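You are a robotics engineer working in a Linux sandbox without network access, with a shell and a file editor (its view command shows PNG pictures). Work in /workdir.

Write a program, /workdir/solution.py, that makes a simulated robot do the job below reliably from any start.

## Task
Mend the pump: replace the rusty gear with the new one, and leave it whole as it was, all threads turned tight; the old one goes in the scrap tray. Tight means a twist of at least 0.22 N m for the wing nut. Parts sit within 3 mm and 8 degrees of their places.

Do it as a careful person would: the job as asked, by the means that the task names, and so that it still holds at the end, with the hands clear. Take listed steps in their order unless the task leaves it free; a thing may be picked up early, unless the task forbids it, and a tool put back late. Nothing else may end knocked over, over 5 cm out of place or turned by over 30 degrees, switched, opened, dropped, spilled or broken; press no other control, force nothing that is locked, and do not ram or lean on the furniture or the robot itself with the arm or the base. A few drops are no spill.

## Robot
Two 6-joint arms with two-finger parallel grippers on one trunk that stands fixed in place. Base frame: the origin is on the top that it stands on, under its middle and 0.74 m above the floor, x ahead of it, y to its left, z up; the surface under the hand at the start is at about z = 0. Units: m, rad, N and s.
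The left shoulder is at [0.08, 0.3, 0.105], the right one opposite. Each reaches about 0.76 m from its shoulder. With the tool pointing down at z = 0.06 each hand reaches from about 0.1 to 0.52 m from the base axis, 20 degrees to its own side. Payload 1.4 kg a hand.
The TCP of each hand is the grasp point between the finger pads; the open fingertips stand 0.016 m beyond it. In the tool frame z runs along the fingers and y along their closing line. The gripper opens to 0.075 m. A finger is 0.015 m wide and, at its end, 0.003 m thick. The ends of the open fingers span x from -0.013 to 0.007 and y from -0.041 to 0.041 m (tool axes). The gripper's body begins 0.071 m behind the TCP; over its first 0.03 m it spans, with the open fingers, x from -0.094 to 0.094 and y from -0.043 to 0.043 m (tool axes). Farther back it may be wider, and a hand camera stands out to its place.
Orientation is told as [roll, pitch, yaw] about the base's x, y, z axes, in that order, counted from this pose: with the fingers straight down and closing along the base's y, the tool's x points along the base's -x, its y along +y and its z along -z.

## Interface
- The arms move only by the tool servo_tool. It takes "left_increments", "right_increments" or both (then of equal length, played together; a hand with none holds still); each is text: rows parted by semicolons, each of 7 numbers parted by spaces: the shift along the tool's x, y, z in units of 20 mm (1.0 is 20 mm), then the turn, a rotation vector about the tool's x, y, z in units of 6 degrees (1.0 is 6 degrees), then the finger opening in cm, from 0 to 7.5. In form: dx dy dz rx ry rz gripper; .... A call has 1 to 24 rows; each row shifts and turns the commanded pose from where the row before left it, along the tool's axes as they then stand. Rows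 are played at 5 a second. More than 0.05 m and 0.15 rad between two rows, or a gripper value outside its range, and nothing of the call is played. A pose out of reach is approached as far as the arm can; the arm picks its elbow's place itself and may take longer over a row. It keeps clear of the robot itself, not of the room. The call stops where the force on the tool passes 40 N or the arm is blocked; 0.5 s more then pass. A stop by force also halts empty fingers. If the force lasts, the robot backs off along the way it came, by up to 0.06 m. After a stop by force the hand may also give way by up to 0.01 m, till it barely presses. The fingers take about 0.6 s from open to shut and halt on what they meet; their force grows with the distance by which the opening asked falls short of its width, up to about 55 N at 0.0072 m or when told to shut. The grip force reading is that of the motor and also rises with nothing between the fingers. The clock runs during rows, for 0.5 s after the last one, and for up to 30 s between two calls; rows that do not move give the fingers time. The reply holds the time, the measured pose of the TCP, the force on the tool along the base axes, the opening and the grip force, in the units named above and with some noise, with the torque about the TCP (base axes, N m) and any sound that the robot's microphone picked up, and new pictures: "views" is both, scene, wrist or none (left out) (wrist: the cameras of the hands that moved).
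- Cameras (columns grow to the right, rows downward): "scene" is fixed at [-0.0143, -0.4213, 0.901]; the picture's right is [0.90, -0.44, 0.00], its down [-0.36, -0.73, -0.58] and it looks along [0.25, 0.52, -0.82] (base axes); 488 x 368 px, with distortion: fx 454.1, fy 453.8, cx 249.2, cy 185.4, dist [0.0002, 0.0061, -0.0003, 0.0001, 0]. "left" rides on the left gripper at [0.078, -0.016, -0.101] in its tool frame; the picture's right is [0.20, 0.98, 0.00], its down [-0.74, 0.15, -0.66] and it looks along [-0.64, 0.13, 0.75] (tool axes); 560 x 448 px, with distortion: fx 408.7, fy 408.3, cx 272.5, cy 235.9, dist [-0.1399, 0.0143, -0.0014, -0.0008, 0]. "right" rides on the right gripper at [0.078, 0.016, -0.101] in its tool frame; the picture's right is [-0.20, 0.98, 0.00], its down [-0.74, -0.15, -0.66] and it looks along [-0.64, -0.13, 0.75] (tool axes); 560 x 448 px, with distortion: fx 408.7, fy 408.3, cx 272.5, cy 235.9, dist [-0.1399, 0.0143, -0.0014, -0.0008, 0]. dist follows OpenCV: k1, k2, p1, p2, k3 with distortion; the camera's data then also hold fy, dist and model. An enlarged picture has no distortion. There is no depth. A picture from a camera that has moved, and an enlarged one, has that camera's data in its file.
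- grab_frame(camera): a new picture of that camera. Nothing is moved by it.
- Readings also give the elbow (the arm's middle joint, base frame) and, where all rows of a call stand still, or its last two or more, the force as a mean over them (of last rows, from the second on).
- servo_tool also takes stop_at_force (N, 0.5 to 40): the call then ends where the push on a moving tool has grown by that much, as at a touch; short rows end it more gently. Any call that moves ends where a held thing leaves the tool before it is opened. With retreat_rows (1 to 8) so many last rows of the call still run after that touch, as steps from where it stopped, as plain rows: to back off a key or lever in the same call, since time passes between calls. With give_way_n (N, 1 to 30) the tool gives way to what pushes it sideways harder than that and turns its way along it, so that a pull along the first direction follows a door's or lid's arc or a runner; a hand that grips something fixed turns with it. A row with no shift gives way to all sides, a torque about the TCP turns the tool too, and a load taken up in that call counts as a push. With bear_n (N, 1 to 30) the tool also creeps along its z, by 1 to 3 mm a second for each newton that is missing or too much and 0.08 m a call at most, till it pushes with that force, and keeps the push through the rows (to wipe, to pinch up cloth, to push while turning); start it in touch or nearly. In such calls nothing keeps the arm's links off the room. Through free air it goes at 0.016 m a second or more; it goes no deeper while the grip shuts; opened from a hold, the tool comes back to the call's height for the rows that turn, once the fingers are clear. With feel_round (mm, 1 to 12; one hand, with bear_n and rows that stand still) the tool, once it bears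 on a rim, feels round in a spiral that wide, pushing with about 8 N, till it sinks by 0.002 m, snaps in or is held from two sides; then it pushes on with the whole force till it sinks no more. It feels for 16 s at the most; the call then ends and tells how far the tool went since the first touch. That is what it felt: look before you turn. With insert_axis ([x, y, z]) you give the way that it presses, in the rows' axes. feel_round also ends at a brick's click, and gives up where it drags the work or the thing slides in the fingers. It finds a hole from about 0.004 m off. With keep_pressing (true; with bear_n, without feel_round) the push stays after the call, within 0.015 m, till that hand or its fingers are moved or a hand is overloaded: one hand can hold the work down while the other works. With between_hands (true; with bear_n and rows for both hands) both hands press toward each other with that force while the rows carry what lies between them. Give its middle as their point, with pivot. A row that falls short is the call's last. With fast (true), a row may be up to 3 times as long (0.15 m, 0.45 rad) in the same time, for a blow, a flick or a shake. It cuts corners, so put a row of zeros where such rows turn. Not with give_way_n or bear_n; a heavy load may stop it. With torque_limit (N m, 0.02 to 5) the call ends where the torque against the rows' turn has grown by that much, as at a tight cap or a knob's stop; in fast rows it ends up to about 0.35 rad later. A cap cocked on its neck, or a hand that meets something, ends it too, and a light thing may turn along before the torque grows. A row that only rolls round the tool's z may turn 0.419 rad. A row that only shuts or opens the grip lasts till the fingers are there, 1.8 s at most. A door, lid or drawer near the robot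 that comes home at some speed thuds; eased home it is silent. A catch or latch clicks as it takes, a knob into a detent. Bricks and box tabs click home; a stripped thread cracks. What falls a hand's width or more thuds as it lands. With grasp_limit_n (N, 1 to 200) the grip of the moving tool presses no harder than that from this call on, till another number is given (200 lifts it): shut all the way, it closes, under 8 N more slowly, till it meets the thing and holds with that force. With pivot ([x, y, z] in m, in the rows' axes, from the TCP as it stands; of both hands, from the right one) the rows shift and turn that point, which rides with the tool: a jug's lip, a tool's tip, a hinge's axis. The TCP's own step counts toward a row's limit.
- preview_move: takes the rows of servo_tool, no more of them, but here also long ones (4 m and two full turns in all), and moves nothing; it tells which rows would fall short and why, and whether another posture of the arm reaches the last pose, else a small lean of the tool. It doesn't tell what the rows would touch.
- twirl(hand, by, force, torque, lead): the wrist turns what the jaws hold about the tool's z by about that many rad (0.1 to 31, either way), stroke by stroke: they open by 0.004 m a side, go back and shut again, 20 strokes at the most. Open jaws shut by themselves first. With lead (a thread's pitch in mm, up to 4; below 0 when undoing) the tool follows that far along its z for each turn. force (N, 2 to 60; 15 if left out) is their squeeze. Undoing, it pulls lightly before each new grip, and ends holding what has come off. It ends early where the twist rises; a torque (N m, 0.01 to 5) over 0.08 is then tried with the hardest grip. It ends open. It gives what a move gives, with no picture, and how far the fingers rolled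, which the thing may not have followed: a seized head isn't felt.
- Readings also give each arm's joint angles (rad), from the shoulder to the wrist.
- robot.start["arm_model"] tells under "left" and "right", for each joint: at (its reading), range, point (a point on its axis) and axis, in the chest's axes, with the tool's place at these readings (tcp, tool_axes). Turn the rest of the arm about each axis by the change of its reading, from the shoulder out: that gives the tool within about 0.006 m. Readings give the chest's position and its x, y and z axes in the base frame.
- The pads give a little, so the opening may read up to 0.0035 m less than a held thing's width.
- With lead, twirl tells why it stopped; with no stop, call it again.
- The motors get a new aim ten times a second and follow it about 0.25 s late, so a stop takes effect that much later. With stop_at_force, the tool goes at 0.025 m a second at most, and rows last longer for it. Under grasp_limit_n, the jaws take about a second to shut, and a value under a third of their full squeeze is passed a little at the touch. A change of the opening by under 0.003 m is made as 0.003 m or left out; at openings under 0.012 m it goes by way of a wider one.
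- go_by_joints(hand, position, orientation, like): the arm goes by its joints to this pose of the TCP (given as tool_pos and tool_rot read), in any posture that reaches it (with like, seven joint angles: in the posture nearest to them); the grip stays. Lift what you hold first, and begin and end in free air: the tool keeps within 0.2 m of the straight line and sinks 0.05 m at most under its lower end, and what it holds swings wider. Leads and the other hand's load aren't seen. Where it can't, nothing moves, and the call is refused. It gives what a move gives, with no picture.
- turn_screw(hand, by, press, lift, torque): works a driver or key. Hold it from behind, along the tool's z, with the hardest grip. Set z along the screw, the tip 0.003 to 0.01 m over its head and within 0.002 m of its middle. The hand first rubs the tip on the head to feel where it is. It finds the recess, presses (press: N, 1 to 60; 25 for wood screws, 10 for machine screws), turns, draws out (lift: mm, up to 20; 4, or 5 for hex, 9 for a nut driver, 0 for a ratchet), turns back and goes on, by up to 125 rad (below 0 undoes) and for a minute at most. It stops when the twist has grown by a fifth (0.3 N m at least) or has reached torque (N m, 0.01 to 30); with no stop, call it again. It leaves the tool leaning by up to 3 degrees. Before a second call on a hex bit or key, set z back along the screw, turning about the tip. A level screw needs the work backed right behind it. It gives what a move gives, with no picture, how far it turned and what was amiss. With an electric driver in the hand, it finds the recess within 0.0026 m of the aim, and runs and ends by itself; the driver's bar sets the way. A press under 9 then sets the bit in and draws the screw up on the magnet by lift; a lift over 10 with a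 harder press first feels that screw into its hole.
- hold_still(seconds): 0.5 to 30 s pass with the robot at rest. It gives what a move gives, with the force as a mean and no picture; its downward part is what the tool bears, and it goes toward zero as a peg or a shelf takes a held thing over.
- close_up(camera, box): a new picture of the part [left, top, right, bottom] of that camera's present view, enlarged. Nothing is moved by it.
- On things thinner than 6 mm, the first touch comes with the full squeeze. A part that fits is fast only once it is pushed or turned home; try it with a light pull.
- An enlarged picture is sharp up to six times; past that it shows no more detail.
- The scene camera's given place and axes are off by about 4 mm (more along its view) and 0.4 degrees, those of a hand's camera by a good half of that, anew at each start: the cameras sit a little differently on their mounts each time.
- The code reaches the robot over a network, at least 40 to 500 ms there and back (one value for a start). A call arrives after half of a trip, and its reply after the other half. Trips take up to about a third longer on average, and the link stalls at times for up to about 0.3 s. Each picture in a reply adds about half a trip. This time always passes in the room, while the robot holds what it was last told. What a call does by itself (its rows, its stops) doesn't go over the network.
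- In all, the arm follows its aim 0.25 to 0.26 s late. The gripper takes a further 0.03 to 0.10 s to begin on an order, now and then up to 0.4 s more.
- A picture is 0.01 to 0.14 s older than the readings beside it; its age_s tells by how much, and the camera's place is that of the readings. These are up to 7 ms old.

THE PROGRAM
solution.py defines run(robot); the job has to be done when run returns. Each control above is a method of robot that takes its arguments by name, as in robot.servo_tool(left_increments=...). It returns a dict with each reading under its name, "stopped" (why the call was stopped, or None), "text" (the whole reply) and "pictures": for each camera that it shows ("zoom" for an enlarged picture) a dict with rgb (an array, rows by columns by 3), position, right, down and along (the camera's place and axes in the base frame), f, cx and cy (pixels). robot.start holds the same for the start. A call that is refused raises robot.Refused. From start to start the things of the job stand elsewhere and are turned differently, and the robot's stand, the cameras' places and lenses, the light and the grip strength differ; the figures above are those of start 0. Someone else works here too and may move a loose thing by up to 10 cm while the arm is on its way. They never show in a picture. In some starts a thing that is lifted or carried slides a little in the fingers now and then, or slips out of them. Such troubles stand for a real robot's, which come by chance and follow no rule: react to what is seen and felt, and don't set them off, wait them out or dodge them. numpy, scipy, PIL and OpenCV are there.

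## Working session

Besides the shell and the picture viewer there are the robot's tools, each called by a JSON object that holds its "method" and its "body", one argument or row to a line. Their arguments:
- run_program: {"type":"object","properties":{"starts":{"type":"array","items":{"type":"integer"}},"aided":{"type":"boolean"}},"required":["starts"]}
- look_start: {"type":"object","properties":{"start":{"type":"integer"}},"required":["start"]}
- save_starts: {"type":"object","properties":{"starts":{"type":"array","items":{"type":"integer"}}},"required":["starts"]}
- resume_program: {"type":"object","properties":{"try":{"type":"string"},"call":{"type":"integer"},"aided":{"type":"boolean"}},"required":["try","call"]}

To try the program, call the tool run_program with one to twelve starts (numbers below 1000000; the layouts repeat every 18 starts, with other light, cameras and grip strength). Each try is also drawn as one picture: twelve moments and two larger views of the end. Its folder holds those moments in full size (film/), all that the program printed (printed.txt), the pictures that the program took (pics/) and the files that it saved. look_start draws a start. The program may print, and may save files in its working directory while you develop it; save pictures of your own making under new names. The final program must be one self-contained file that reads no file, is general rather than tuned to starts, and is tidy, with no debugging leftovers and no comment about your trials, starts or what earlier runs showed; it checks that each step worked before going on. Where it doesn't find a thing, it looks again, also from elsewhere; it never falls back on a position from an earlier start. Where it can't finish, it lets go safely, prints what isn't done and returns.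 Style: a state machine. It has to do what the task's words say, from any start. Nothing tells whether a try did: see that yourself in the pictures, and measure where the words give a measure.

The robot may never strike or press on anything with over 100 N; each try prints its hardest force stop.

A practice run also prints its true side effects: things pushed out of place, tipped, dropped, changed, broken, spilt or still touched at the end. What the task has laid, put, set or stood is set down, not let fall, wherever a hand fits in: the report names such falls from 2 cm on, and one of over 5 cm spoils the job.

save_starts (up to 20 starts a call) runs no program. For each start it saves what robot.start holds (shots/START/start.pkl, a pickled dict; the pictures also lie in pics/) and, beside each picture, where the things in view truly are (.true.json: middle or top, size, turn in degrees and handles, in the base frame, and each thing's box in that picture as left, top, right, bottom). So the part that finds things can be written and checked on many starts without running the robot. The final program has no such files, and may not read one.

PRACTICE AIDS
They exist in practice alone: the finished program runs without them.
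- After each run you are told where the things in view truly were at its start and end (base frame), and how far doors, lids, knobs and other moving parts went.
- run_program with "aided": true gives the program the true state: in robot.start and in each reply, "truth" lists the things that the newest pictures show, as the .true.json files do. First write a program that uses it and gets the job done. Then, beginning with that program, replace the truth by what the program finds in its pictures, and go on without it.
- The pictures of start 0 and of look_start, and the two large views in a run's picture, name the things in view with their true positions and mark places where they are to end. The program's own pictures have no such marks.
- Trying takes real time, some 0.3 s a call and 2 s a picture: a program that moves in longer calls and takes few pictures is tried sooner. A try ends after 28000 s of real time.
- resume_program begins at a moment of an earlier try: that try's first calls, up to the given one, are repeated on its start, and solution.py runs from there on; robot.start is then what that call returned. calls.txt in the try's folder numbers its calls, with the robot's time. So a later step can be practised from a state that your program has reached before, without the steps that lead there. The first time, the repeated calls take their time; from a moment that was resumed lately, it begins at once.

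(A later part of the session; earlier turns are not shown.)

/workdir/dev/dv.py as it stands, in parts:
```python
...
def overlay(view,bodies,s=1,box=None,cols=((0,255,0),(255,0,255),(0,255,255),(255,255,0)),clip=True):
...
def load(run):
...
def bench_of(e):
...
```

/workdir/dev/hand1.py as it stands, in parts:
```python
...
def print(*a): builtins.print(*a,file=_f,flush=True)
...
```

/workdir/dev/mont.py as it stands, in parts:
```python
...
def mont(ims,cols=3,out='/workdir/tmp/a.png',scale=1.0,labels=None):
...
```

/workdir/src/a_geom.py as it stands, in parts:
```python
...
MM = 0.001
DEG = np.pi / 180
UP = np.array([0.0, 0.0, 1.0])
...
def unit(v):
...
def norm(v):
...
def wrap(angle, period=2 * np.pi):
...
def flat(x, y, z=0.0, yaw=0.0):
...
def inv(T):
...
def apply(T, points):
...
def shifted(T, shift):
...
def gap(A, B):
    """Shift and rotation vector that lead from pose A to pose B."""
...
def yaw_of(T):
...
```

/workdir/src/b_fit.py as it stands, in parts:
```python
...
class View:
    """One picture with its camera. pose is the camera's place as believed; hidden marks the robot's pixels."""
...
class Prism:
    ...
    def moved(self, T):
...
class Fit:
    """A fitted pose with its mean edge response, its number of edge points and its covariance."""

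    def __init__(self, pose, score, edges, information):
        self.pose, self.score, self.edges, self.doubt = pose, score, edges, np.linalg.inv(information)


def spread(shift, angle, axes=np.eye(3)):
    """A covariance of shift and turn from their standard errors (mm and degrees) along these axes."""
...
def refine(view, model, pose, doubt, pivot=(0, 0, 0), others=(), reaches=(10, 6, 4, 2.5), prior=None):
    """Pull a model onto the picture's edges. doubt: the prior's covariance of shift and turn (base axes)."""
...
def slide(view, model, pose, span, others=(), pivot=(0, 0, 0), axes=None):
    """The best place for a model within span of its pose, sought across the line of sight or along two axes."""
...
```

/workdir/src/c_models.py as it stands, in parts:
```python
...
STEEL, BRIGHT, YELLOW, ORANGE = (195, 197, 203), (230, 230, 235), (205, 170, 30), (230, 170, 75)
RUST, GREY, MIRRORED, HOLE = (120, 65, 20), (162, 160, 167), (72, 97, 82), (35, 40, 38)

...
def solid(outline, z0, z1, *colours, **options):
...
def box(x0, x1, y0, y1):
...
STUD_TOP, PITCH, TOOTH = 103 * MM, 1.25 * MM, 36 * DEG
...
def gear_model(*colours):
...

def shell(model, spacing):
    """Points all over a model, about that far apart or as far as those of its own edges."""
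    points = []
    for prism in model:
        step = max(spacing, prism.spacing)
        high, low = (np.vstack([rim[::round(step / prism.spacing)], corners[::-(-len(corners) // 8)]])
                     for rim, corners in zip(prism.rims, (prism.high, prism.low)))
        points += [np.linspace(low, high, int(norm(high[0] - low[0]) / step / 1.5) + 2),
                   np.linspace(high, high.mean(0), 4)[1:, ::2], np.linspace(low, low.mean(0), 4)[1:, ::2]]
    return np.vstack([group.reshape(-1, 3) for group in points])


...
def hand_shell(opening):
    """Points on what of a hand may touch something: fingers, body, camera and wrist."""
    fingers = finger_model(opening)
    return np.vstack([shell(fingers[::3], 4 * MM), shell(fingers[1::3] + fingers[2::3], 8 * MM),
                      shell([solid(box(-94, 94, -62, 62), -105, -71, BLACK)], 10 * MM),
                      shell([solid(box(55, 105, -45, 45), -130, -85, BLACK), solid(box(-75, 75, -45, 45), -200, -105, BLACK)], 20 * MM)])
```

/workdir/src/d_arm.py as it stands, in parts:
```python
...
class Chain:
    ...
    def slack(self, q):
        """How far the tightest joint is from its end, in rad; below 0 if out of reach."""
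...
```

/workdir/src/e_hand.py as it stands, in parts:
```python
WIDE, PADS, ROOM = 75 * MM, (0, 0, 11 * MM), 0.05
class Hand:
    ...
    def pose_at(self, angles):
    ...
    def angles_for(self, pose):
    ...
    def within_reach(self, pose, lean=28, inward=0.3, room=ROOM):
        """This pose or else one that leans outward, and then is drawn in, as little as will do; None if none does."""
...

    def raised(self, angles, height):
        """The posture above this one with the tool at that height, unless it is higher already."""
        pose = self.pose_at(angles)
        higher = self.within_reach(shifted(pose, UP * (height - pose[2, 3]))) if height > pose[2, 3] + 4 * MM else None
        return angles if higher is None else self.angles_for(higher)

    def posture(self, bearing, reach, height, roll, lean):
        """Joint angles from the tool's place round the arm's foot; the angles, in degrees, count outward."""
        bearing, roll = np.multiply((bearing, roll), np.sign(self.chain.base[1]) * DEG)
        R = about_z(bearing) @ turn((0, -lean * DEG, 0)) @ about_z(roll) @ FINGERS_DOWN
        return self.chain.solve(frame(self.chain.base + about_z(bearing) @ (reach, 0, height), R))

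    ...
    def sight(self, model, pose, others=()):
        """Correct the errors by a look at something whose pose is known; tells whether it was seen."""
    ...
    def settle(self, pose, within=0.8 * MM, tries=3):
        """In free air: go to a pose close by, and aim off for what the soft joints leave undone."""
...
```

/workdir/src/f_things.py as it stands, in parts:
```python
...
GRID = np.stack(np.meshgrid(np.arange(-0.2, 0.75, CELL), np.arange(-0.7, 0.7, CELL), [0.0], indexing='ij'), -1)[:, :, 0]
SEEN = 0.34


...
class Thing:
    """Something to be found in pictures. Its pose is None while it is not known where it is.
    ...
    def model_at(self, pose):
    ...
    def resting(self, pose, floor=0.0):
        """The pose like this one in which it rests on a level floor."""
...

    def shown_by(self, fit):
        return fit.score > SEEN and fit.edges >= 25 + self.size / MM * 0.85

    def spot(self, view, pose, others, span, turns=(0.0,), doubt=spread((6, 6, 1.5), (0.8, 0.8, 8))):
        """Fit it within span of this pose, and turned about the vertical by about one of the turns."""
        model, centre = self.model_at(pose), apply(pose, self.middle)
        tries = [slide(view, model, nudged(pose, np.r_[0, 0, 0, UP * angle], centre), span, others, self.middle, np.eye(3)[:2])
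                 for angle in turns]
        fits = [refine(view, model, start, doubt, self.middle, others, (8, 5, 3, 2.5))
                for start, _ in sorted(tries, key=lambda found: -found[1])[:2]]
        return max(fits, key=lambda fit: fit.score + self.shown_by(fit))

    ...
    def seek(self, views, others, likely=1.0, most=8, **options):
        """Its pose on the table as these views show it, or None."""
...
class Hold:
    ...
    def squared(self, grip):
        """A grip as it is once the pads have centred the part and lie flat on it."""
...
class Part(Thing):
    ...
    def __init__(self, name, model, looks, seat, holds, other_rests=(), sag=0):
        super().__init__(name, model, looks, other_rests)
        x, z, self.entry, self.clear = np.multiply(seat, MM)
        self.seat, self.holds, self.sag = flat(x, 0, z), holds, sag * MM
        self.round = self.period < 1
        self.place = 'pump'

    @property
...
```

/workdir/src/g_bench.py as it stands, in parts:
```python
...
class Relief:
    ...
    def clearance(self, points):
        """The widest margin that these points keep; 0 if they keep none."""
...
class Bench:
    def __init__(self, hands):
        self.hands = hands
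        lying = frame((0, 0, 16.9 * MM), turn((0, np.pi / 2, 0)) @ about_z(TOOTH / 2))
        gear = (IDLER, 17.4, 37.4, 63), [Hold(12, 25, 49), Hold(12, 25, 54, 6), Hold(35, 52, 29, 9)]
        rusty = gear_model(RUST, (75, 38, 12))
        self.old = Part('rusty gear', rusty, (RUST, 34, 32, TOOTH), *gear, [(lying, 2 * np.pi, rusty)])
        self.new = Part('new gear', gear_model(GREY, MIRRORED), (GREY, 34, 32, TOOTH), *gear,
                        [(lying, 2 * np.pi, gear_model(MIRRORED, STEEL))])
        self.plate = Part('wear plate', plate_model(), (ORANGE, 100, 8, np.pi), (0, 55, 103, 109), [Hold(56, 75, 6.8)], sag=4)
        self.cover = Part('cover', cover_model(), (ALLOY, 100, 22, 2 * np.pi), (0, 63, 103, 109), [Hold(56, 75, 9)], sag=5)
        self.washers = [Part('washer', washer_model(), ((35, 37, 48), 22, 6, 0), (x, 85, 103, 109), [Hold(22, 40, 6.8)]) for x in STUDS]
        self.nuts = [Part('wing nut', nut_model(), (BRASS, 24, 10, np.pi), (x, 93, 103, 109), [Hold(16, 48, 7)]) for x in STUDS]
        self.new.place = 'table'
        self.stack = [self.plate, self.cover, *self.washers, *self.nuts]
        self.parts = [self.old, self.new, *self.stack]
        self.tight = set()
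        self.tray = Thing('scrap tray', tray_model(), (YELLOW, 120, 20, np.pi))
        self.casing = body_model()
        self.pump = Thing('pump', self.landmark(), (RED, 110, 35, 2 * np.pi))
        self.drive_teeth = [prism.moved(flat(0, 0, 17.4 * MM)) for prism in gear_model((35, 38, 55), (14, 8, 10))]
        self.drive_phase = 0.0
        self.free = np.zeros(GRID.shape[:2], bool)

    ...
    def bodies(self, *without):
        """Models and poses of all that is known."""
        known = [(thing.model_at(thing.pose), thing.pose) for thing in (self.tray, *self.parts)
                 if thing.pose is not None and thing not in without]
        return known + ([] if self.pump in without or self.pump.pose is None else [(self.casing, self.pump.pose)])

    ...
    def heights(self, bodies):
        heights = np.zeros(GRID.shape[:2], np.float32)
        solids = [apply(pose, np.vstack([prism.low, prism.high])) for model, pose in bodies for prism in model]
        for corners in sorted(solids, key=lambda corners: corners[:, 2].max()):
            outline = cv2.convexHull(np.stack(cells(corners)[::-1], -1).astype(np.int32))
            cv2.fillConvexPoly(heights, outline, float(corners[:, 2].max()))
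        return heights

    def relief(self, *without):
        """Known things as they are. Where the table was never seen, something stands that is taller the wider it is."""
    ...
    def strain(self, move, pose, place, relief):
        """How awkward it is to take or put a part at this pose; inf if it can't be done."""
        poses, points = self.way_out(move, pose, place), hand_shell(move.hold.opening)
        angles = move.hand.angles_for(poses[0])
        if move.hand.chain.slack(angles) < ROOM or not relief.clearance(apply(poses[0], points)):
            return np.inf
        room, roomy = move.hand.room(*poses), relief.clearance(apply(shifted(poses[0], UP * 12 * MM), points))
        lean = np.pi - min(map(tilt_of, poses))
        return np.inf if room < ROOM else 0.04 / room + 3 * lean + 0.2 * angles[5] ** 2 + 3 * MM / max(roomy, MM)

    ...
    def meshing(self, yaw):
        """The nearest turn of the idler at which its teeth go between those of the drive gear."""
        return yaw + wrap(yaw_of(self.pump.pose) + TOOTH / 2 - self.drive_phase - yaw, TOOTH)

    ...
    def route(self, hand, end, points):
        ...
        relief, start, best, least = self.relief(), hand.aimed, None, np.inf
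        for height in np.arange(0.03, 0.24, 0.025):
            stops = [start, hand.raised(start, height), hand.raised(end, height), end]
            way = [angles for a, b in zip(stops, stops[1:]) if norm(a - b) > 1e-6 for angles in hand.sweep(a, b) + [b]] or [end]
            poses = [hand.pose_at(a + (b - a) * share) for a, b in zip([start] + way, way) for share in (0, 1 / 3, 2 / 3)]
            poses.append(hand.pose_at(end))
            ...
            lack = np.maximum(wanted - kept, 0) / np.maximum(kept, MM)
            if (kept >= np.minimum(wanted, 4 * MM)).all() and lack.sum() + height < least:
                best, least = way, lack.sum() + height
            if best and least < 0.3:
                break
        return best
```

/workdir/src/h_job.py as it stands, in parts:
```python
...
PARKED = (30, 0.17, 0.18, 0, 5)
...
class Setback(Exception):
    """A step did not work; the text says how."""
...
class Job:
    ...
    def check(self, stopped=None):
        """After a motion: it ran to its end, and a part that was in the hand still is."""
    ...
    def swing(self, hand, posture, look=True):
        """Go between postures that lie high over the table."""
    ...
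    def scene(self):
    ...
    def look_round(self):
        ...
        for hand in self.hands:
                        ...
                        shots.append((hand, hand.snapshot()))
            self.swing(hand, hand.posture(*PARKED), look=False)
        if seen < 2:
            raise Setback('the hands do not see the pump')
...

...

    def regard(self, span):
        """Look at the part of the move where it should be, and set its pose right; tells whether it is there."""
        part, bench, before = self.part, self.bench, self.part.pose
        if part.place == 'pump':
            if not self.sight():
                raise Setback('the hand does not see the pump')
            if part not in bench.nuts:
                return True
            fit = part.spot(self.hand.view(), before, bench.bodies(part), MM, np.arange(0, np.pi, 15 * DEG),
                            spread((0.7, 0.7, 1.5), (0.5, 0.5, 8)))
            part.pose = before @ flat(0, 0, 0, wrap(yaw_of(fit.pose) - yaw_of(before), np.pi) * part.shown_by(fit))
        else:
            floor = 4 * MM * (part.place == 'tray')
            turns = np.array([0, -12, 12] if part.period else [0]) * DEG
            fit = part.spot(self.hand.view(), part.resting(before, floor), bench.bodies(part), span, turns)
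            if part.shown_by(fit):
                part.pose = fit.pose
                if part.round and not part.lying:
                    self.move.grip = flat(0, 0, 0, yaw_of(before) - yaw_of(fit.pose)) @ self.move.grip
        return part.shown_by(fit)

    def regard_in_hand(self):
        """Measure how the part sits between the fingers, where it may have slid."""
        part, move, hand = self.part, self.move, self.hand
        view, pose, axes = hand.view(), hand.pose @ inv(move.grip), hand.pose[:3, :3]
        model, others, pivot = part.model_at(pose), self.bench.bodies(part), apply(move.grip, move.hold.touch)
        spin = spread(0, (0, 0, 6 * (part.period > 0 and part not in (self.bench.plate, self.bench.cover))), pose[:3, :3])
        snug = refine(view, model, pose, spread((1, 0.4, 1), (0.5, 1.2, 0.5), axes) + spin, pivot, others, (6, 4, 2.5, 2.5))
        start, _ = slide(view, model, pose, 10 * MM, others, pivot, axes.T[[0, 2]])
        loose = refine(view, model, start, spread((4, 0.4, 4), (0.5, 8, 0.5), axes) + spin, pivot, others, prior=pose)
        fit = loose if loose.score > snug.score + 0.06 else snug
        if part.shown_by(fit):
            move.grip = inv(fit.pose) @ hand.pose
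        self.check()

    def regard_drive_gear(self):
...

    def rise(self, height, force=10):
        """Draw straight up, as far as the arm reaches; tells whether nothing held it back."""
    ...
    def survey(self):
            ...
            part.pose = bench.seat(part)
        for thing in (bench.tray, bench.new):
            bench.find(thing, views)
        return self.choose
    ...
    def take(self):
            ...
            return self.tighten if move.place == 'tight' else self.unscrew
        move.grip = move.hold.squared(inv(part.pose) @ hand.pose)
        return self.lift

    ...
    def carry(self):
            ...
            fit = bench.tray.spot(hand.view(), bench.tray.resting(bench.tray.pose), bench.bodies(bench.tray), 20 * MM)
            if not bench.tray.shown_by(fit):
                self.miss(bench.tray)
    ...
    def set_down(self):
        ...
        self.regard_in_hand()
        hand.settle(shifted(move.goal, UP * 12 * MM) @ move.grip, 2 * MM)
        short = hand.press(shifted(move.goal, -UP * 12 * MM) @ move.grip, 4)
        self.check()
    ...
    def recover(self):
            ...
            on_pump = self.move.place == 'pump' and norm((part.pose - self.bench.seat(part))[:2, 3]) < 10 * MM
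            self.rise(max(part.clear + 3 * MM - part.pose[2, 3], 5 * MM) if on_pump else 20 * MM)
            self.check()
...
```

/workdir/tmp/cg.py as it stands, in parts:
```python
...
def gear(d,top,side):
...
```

View /workdir/runs/014_start13/film.png

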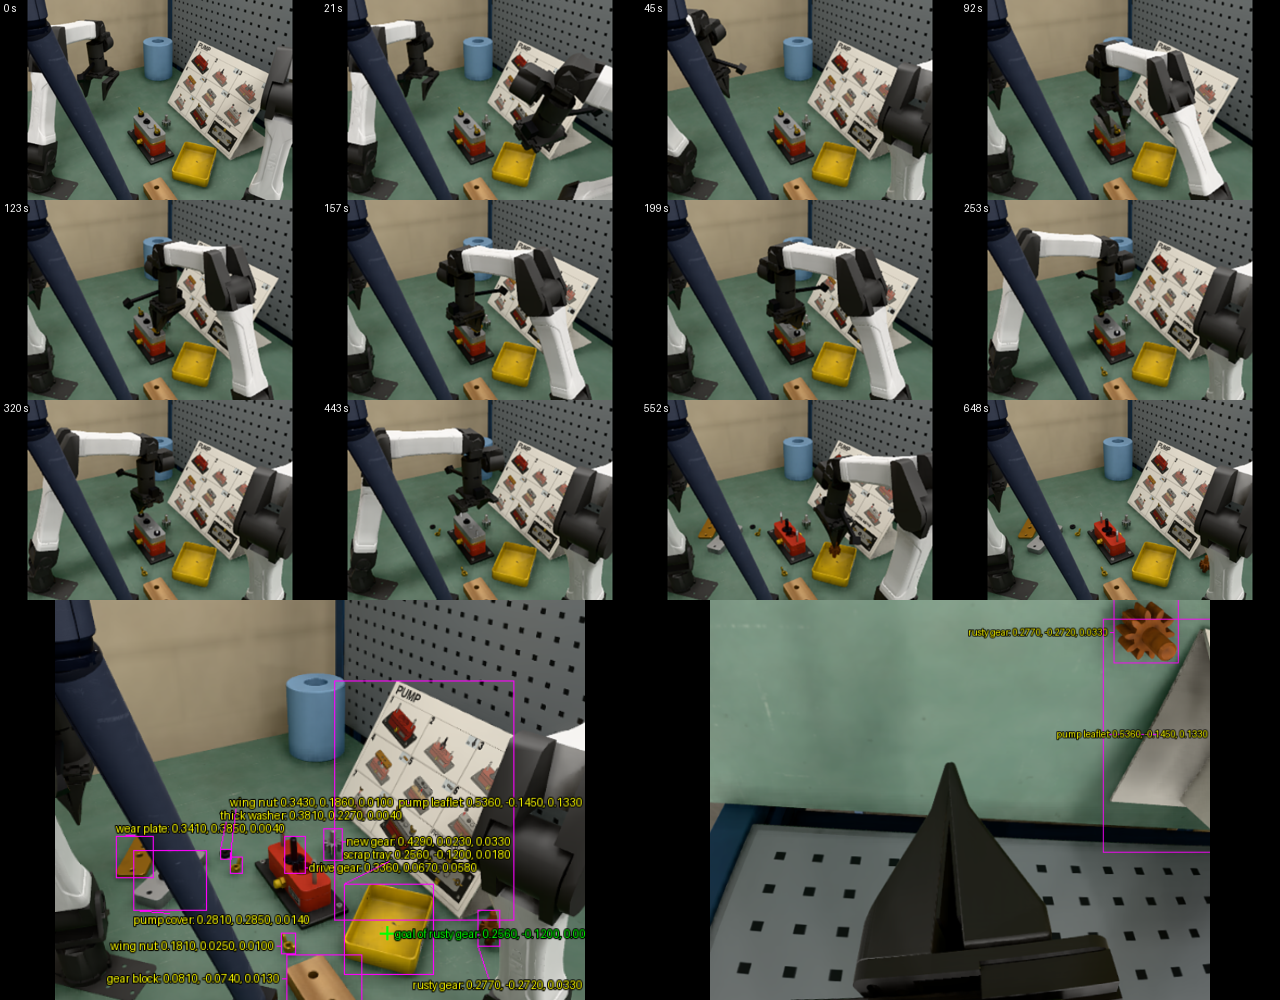

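```bash
cd /workdir && cat > tmp/v1.py <<'E'
exec(open('/workdir/dev/dv.py').read())
E,last=load('014_start13'); prev=None
for e in E:
    t=[t for t in e['truth'] if t['name']=='pump leaflet']
    if t and t[0]['centre']!=prev: prev=t[0]['centre']; print(e['call'],e['state'],e['side'],prev,t[0]['yaw'])
ims=[]
for k in (13,0,2,7):
    S=pickle.load(open(f'shots/{k}/start.pkl','rb')); v=View(S['pictures']['scene'])
    t=[t for t in json.load(open(f'shots/{k}/pics/000_scene.true.json'))['things'] if t['name']=='pump leaflet'][0]; print(t)
    P=flat(*t['centre'][:2],0,t['yaw']*DEG)
    m=[solid(box(-210,210,-96,96),0,265,(220,215,205),upper=box(-210,210,90,96),spacing=4*MM)]
    ims.append(overlay(v,[(m,P)],1.3))
mont(ims,2)
E
python3 tmp/v1.py; for k in $(seq 0 17); do python3 -c "
import json,glob
for f in glob.glob('/workdir/shots/$k/pics/*.true.json'):
  t=[t for t in json.load(open(f))['things'] if t['name']=='pump leaflet']
  if t: print($k,t[0]['centre'],t[0]['size'],t[0]['yaw']); break"; done
```

```text
4 survey right [0.534, -0.145, 0.133] -135.0
209 approach right [0.536, -0.145, 0.133] -135.0
{'name': 'pump leaflet', 'centre': [0.534, -0.145, 0.133], 'size': [0.42, 0.193, 0.265], 'yaw': -135.0, 'tilt': 0, 'foot_top_z': [0.0, 0.265], 'box': [258, 75, 444, 295]}
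{'name': 'pump leaflet', 'centre': [0.447, 0.208, 0.133], 'size': [0.42, 0.193, 0.265], 'yaw': -81.0, 'tilt': 0, 'foot_top_z': [0.0, 0.265], 'box': [225, 5, 403, 217]}
{'name': 'pump leaflet', 'centre': [0.594, 0.219, 0.133], 'size': [0.42, 0.193, 0.265], 'yaw': -85.0, 'tilt': 0, 'foot_top_z': [0.0, 0.265], 'box': [0, 82, 215, 330]}
{'name': 'pump leaflet', 'centre': [0.54, 0.162, 0.133], 'size': [0.42, 0.193, 0.265], 'yaw': -87.0, 'tilt': 0, 'foot_top_z': [0.0, 0.265], 'box': [205, 50, 407, 267]}
0 [0.447, 0.208, 0.133] [0.42, 0.193, 0.265] -81.0
1 [0.64, 0.008, 0.133] [0.42, 0.193, 0.265] -88.0
2 [0.594, 0.219, 0.133] [0.42, 0.193, 0.265] -85.0
3 [0.552, 0.201, 0.133] [0.42, 0.193, 0.265] -100.0
4 [0.576, 0.283, 0.133] [0.42, 0.193, 0.265] -108.0
5 [0.509, 0.182, 0.133] [0.42, 0.193, 0.265] -86.0
6 [0.601, 0.131, 0.133] [0.42, 0.193, 0.265] -86.0
7 [0.54, 0.162, 0.133] [0.42, 0.193, 0.265] -87.0
8 [0.58, 0.214, 0.133] [0.42, 0.193, 0.265] -84.0
9 [0.499, 0.2, 0.133] [0.42, 0.193, 0.265] -86.0
10 [0.613, 0.163, 0.133] [0.42, 0.193, 0.265] -96.0
11 [0.568, -0.015, 0.133] [0.42, 0.193, 0.265] -90.0
12 [0.55, 0.137, 0.133] [0.42, 0.193, 0.265] -82.0
13 [0.534, -0.145, 0.133] [0.42, 0.193, 0.265] -135.0
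14 [0.482, 0.18, 0.133] [0.42, 0.193, 0.265] -88.0
15 [0.558, 0.209, 0.133] [0.42, 0.193, 0.265] -103.0
16 [0.543, 0.232, 0.133] [0.42, 0.193, 0.265] -97.0
17 [0.586, -0.018, 0.133] [0.42, 0.193, 0.265] -92.0
```

View /workdir/tmp/a.png

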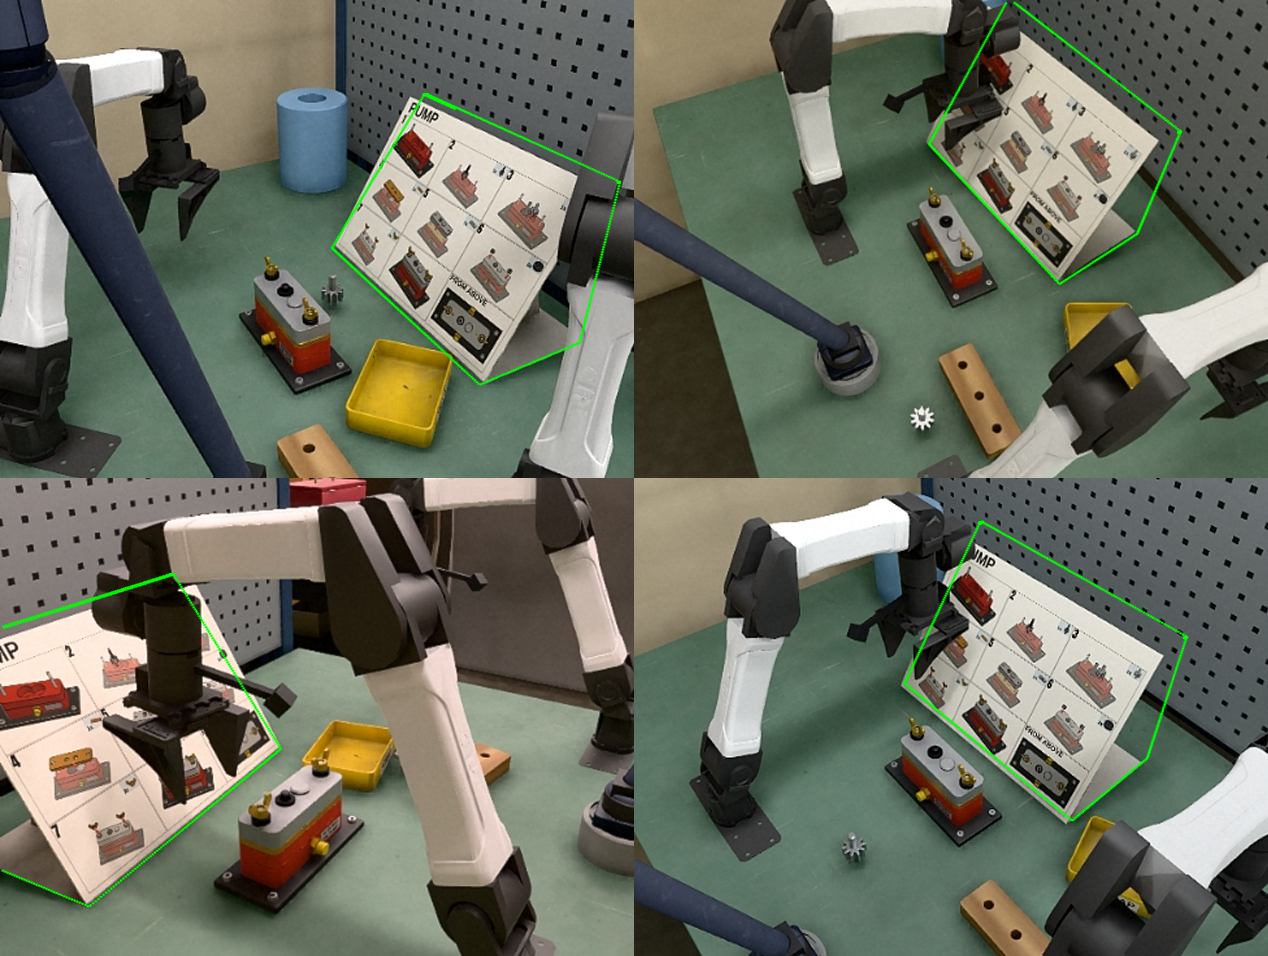

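```bash
cd /workdir && python3 - <<'E'
def sub(p,*pairs):
    s=open(p).read()
    for a,b in pairs:
        assert a in s,(p,a)
        s=s.replace(a,b)
    open(p,'w').write(s)
def cut(p,a,b,new):
    s=open(p).read(); i=s.index(a); j=s.index(b,i); open(p,'w').write(s[:i]+new+s[j:])
open('dev/ed.py','w').write('''
def sub(p,*pairs):
    p='/workdir/src/'+p if '/' not in p else p
    s=open(p).read()
    for a,b in pairs:
        assert a in s,(p,a)
        s=s.replace(a,b)
    open(p,'w').write(s)
def cut(p,a,b,new):
    p='/workdir/src/'+p if '/' not in p else p
    s=open(p).read(); i=s.index(a); j=s.index(b,i); open(p,'w').write(s[:i]+new+s[j:])
''')
sub('src/c_models.py',
('''def shell(model, spacing)''','''def leaflet_model():
    board = solid(box(-210, 210, -96, -92), 0, 265, PAPER, upper=box(-210, 210, 40, 44), spacing=6 * MM)
    return [board, solid(box(-210, 210, -92, 96), 0, 3, (150, 150, 145), weight=0)]


def shell(model, spacing)'''),
("RUST, GREY, MIRRORED, HOLE = ","PAPER = (225, 220, 205)\nRUST, GREY, MIRRORED, HOLE = "),
("box(-94, 94, -62, 62), -105, -71","box(-102, 94, -64, 64), -105, -66"),
("box(-75, 75, -45, 45), -200","box(-100, 20, -50, 50), -220"))
cut('src/e_hand.py','    def raised','    def posture','''    def withdrawn(self, angles, height, reach=np.inf):
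        """This posture with the tool raised to at least that height and drawn in to at most that reach."""
        pose = self.pose_at(angles)
        out = (pose[:3, 3] - self.chain.base) * (1, 1, 0)
        shift = UP * max(height - pose[2, 3], 0) - unit(out) * max(norm(out) - reach, 0)
        other = self.within_reach(shifted(pose, shift)) if norm(shift) > 4 * MM else None
        return angles if other is None else self.angles_for(other)

''')
sub('src/f_things.py',
('''    def shown_by(self, fit):
        return fit.score > SEEN and fit.edges >= 25 + self.size / MM * 0.85
''','''    def shown_by(self, fit):
        return fit.score > 0.34 and fit.edges >= 25 + min(self.size / MM * 0.85, 102)
'''),("SEEN = 0.34\n",""),
("key=lambda fit: fit.score + self.shown_by(fit))","key=lambda fit: fit.score + fit.holds + self.shown_by(fit))"))
sub('src/b_fit.py',('''np.linalg.inv(information)

''','''np.linalg.inv(information)
        self.holds = score > 0.25 and edges >= 30

'''),('''its number of edge points and its covariance."""''','''its number of edge points and its covariance.

    holds: whether it bears out a thing that was expected there.
    """'''))
sub('src/g_bench.py',
('''        self.drive_teeth = [prism.moved(flat(0, 0, 17.4 * MM)) for prism in gear_model((35, 38, 55), (14, 8, 10))]
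        self.drive_phase = 0.0
''','''        self.leaflet = Thing('leaflet', leaflet_model(), (PAPER, 260, 130, 2 * np.pi))
        self.mesh = 0.0
'''),
("for thing in (self.tray, *self.parts)","for thing in (self.leaflet, self.tray, *self.parts)"),
('''        """The nearest turn of the idler at which its teeth go between those of the drive gear."""
        return yaw + wrap(yaw_of(self.pump.pose) + TOOTH / 2 - self.drive_phase - yaw, TOOTH)''','''        """The nearest turn at which the new gear's teeth stand as the old one's did."""
        return yaw + wrap(self.mesh - yaw, TOOTH)'''),
('''        solids = [apply(pose, np.vstack([prism.low, prism.high])) for model, pose in bodies for prism in model]
''','''        solids = []
        for prism, pose in [(prism, pose) for model, pose in bodies for prism in model]:
            low, high = apply(pose, prism.low), apply(pose, prism.high)
            rings = np.linspace(low, high, int(norm((high - low).mean(0)[:2]) / (8 * MM)) + 2)
            solids += [np.vstack(pair) for pair in zip(rings, rings[1:])]
'''),
('''        angles = move.hand.angles_for(poses[0])
        if move.hand.chain.slack(angles) < ROOM or not relief.clearance(apply(poses[0], points)):
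            return np.inf
        room, roomy = move.hand.room(*poses), relief.clearance(apply(shifted(poses[0], UP * 12 * MM), points))
''','''        angles, points = move.hand.angles_for(poses[0]), apply(poses[0], points)
        if move.part.place == 'hand':
            points[:, 2] = np.maximum(points[:, 2], pose[2, 3] + 3 * MM)
        if move.hand.chain.slack(angles) < ROOM or not relief.clearance(points):
            return np.inf
        room, roomy = move.hand.room(*poses), relief.clearance(points + UP * (points[:, 2:] < 45 * MM) * 22 * MM)
'''),
("+ 3 * MM / max(roomy, MM)","+ 5 * MM / max(roomy, MM)"))
cut('src/g_bench.py',"        for height in np.arange(0.03, 0.24","            way = [angles",'''        for reach, height in itertools.product((np.inf, 0.28, 0.18), np.arange(0.03, 0.24, 0.025)):
            stops = [start, hand.withdrawn(start, height), hand.withdrawn(start, height, reach),
                     hand.withdrawn(end, height, reach), hand.withdrawn(end, height), end]
''')
sub('src/g_bench.py',("lack.sum() + height < least:\n                best, least = way, lack.sum() + height","lack.sum() + travelled[-1] / 10 < least:\n                best, least = way, lack.sum() + travelled[-1] / 10"))
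cut('src/h_job.py','    def regard(self','    def rise','''    def regard(self, span):
        """Look at the part of the move where it should be, and set its pose right; tells whether it is there."""
        part, bench, before = self.part, self.bench, self.part.pose
        if part.place == 'pump':
            if not self.sight():
                raise Setback('the hand does not see the pump')
            turns = np.arange(0, part.period, 12 * DEG) if part.spins else [0.0]
            fit = part.spot(self.hand.view(), before, bench.bodies(part), MM, turns, spread((1, 1, 1.5), (0.5, 0.5, 8)))
            if fit.holds and part.spins:
                part.pose = before @ flat(0, 0, 0, wrap(yaw_of(fit.pose) - yaw_of(before), part.period))
        else:
            floor, turns = 4 * MM * (part.place == 'tray'), np.array([0, -12, 12] if part.period else [0]) * DEG
            fit = part.spot(self.hand.view(), part.resting(before, floor), bench.bodies(part), span, turns)
            part.pose = fit.pose if fit.holds else before
        if part.round and not part.lying:
            self.move.grip = flat(0, 0, 0, yaw_of(before) - yaw_of(part.pose)) @ self.move.grip
        return fit.holds

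    def regard_in_hand(self):
        """Measure how the part sits between the fingers, where it may have slid."""
        part, move, hand = self.part, self.move, self.hand
        view, pose, axes = hand.view(), hand.pose @ inv(move.grip), hand.pose[:3, :3]
        model, others, pivot = part.model_at(pose), self.bench.bodies(part), apply(move.grip, move.hold.touch)
        spin = spread(0, (0, 0, 6 * part.spins), pose[:3, :3])
        snug = max((refine(view, model, pose @ flat(0, 0, 0, angle * DEG), spread((1, 0.4, 1), (0.5, 1.2, 0.5), axes) + spin,
                           pivot, others, (6, 4, 2.5, 2.5)) for angle in ((0, -14, 14) if part.spins else (0,))),
                   key=lambda fit: fit.score)
        start, _ = slide(view, model, snug.pose, 10 * MM, others, pivot, axes.T[[0, 2]])
        loose = refine(view, model, start, spread((4, 0.4, 4), (0.5, 8, 0.5), axes) + spin, pivot, others, prior=snug.pose)
        fit = loose if loose.score > snug.score + 0.08 else snug
        if fit.holds:
            move.grip = inv(fit.pose) @ hand.pose
        self.check()

''')
sub('src/f_things.py',("        self.round = self.period < 1\n","        self.round = self.period < 1\n        self.spins = self.period > 0 and np.ptp(self.shell[:, 0]) < 50 * MM\n"))
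sub('src/h_job.py',
('''            self.swing(hand, hand.posture(*PARKED), look=False)
''','''            self.swing(hand, hand.withdrawn(hand.aimed, 0.18, 0.18), look=False)
            self.swing(hand, hand.posture(*PARKED), look=False)
'''),
('''        for thing in (bench.tray, bench.new):
''','''        bench.leaflet.pose = bench.leaflet.seek([self.scene()], bench.bodies(), most=4)
        for thing in (bench.tray, bench.new):
'''),
("if not bench.tray.shown_by(fit):","if not fit.holds:"),
('''        move.grip = move.hold.squared(inv(part.pose) @ hand.pose)
''','''        if part is self.bench.old and part.place == 'pump':
            self.bench.mesh = yaw_of(part.pose)
        move.grip = move.hold.squared(inv(part.pose) @ hand.pose)
'''),
("        hand.settle(shifted(move.goal, UP * 12 * MM) @ move.grip, 2 * MM)\n","        hand.settle(shifted(move.goal, UP * 25 * MM) @ move.grip, 2 * MM)\n"),
("self.rise(max(part.clear + 3 * MM - part.pose[2, 3], 5 * MM) if on_pump else 20 * MM)","self.rise(max((part.clear + 3 * MM if on_pump else 50 * MM) - part.pose[2, 3], 3 * MM))"))
E
cat > tmp/lf.py <<'E'
exec(open('/workdir/dev/dv.py').read())
B=bench_of(dict(things=[])); ims=[]
for k in range(18):
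    S=pickle.load(open(f'shots/{k}/start.pkl','rb')); v=View(S['pictures']['scene'])
    t=[t for t in json.load(open(f'shots/{k}/pics/000_scene.true.json'))['things'] if t['name']=='pump leaflet'][0]
    P=flat(*t['centre'][:2],0,t['yaw']*DEG); t0=time.time()
    f=B.leaflet.spot(v,P,[],.015); p=B.leaflet.seek([v],[],most=4)
    print(k,'%.2f/%d'%(f.score,f.edges),np.round(gap(P,f.pose)[:2]*1e3),None if p is None else (np.round(gap(P,p)[:3]*1e3),round(gap(P,p)[5]/DEG)),'%.1fs'%(time.time()-t0))
    if k<6: ims.append(overlay(v,[(B.leaflet.rests[0][2],f.pose)],1))
mont(ims,3)
E
python3 tmp/lf.py
```

```text
0 0.54/273 [-4.  5.] None 1.4s
1 0.55/309 [-2. -3.] (array([ 39., 699.,   0.]), -40) 2.3s
2 0.32/264 [4. 2.] (array([-423., -750.,    0.]), -1) 4.2s
3 0.48/308 [10. 17.] None 1.3s
4 0.39/308 [ 5. -8.] None 1.2s
5 0.57/309 [-1. -2.] None 2.8s
6 0.62/308 [-1. -9.] None 0.2s
7 0.56/259 [-12.  -3.] None 0.2s
8 0.54/309 [ 1. -7.] (array([ 111., -931.,   -0.]), -140) 1.1s
9 0.25/301 [16.  7.] None 1.4s
10 0.67/266 [ 4. -9.] None 1.3s
11 0.56/309 [-9.  5.] None 2.6s
12 0.54/280 [4. 1.] None 0.2s
13 0.60/310 [ 6. -5.] None 1.4s
14 0.40/286 [6. 3.] None 4.2s
15 0.62/304 [-15.   6.] None 1.5s
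16 0.48/309 [ -3. -13.] None 0.3s
17 0.34/308 [12. 16.] None 0.2s
```

```bash
cd /workdir; ls; ls src dev tmp runs | head -100; wc -l src/*; cat dev/mk.sh
```

```text
__pycache__
dev
pics
runs
shots
solution.py
src
src_bak1
start0
tmp
dev:
base0.py
dbg.py
dv.py
e1.py
e2.py
e3.py
e4.py
e5.py
e6.py
e7.py
e8.py
e9.py
ed.py
hand0.py
hand1.py
kin0.py
lg.py
mk.sh
mont.py
sh.sh
vis0.py

runs:
002_start1
003_start13
004_start1
005_start1
005_start19
006_start1
007_start1
008_start1
009_start1
010_start36
010_start38
010_start39
010_start41
010_start42
010_start44
010_start45
010_start48
010_start49
010_start50
010_start51
010_start53
011_start43
012_start43
013_start43
014_start1
014_start13
014_start2
014_start6

src:
a_geom.py
b_fit.py
c_models.py
d_arm.py
e_hand.py
f_things.py
g_bench.py
h_job.py

tmp:
a.png
b.png
cc.py
cg.py
cn.py
e.py
err.pkl
err.py
err2.py
err3.py
err4.py
ff.py
fing.py
fric.py
gr.py
l.txt
lf.py
lib13.py
m.py
m0.png
m1.png
m1.py
maps.pkl
o.py
pl.py
pl2.py
prep.py
pump.py
rt.py
sk.py
sv.py
sv2.py
sv36.pkl
sv38.pkl
sv39.pkl
sv41.pkl
  104 src/a_geom.py
  263 src/b_fit.py
  136 src/c_models.py
   79 src/d_arm.py
  226 src/e_hand.py
  164 src/f_things.py
  239 src/g_bench.py
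  500 src/h_job.py
 1711 total
#!/bin/sh
cd /workdir; cat src/[a-y]_*.py dev/dbg.py "$@" > solution.py; python3 -m py_compile solution.py
```

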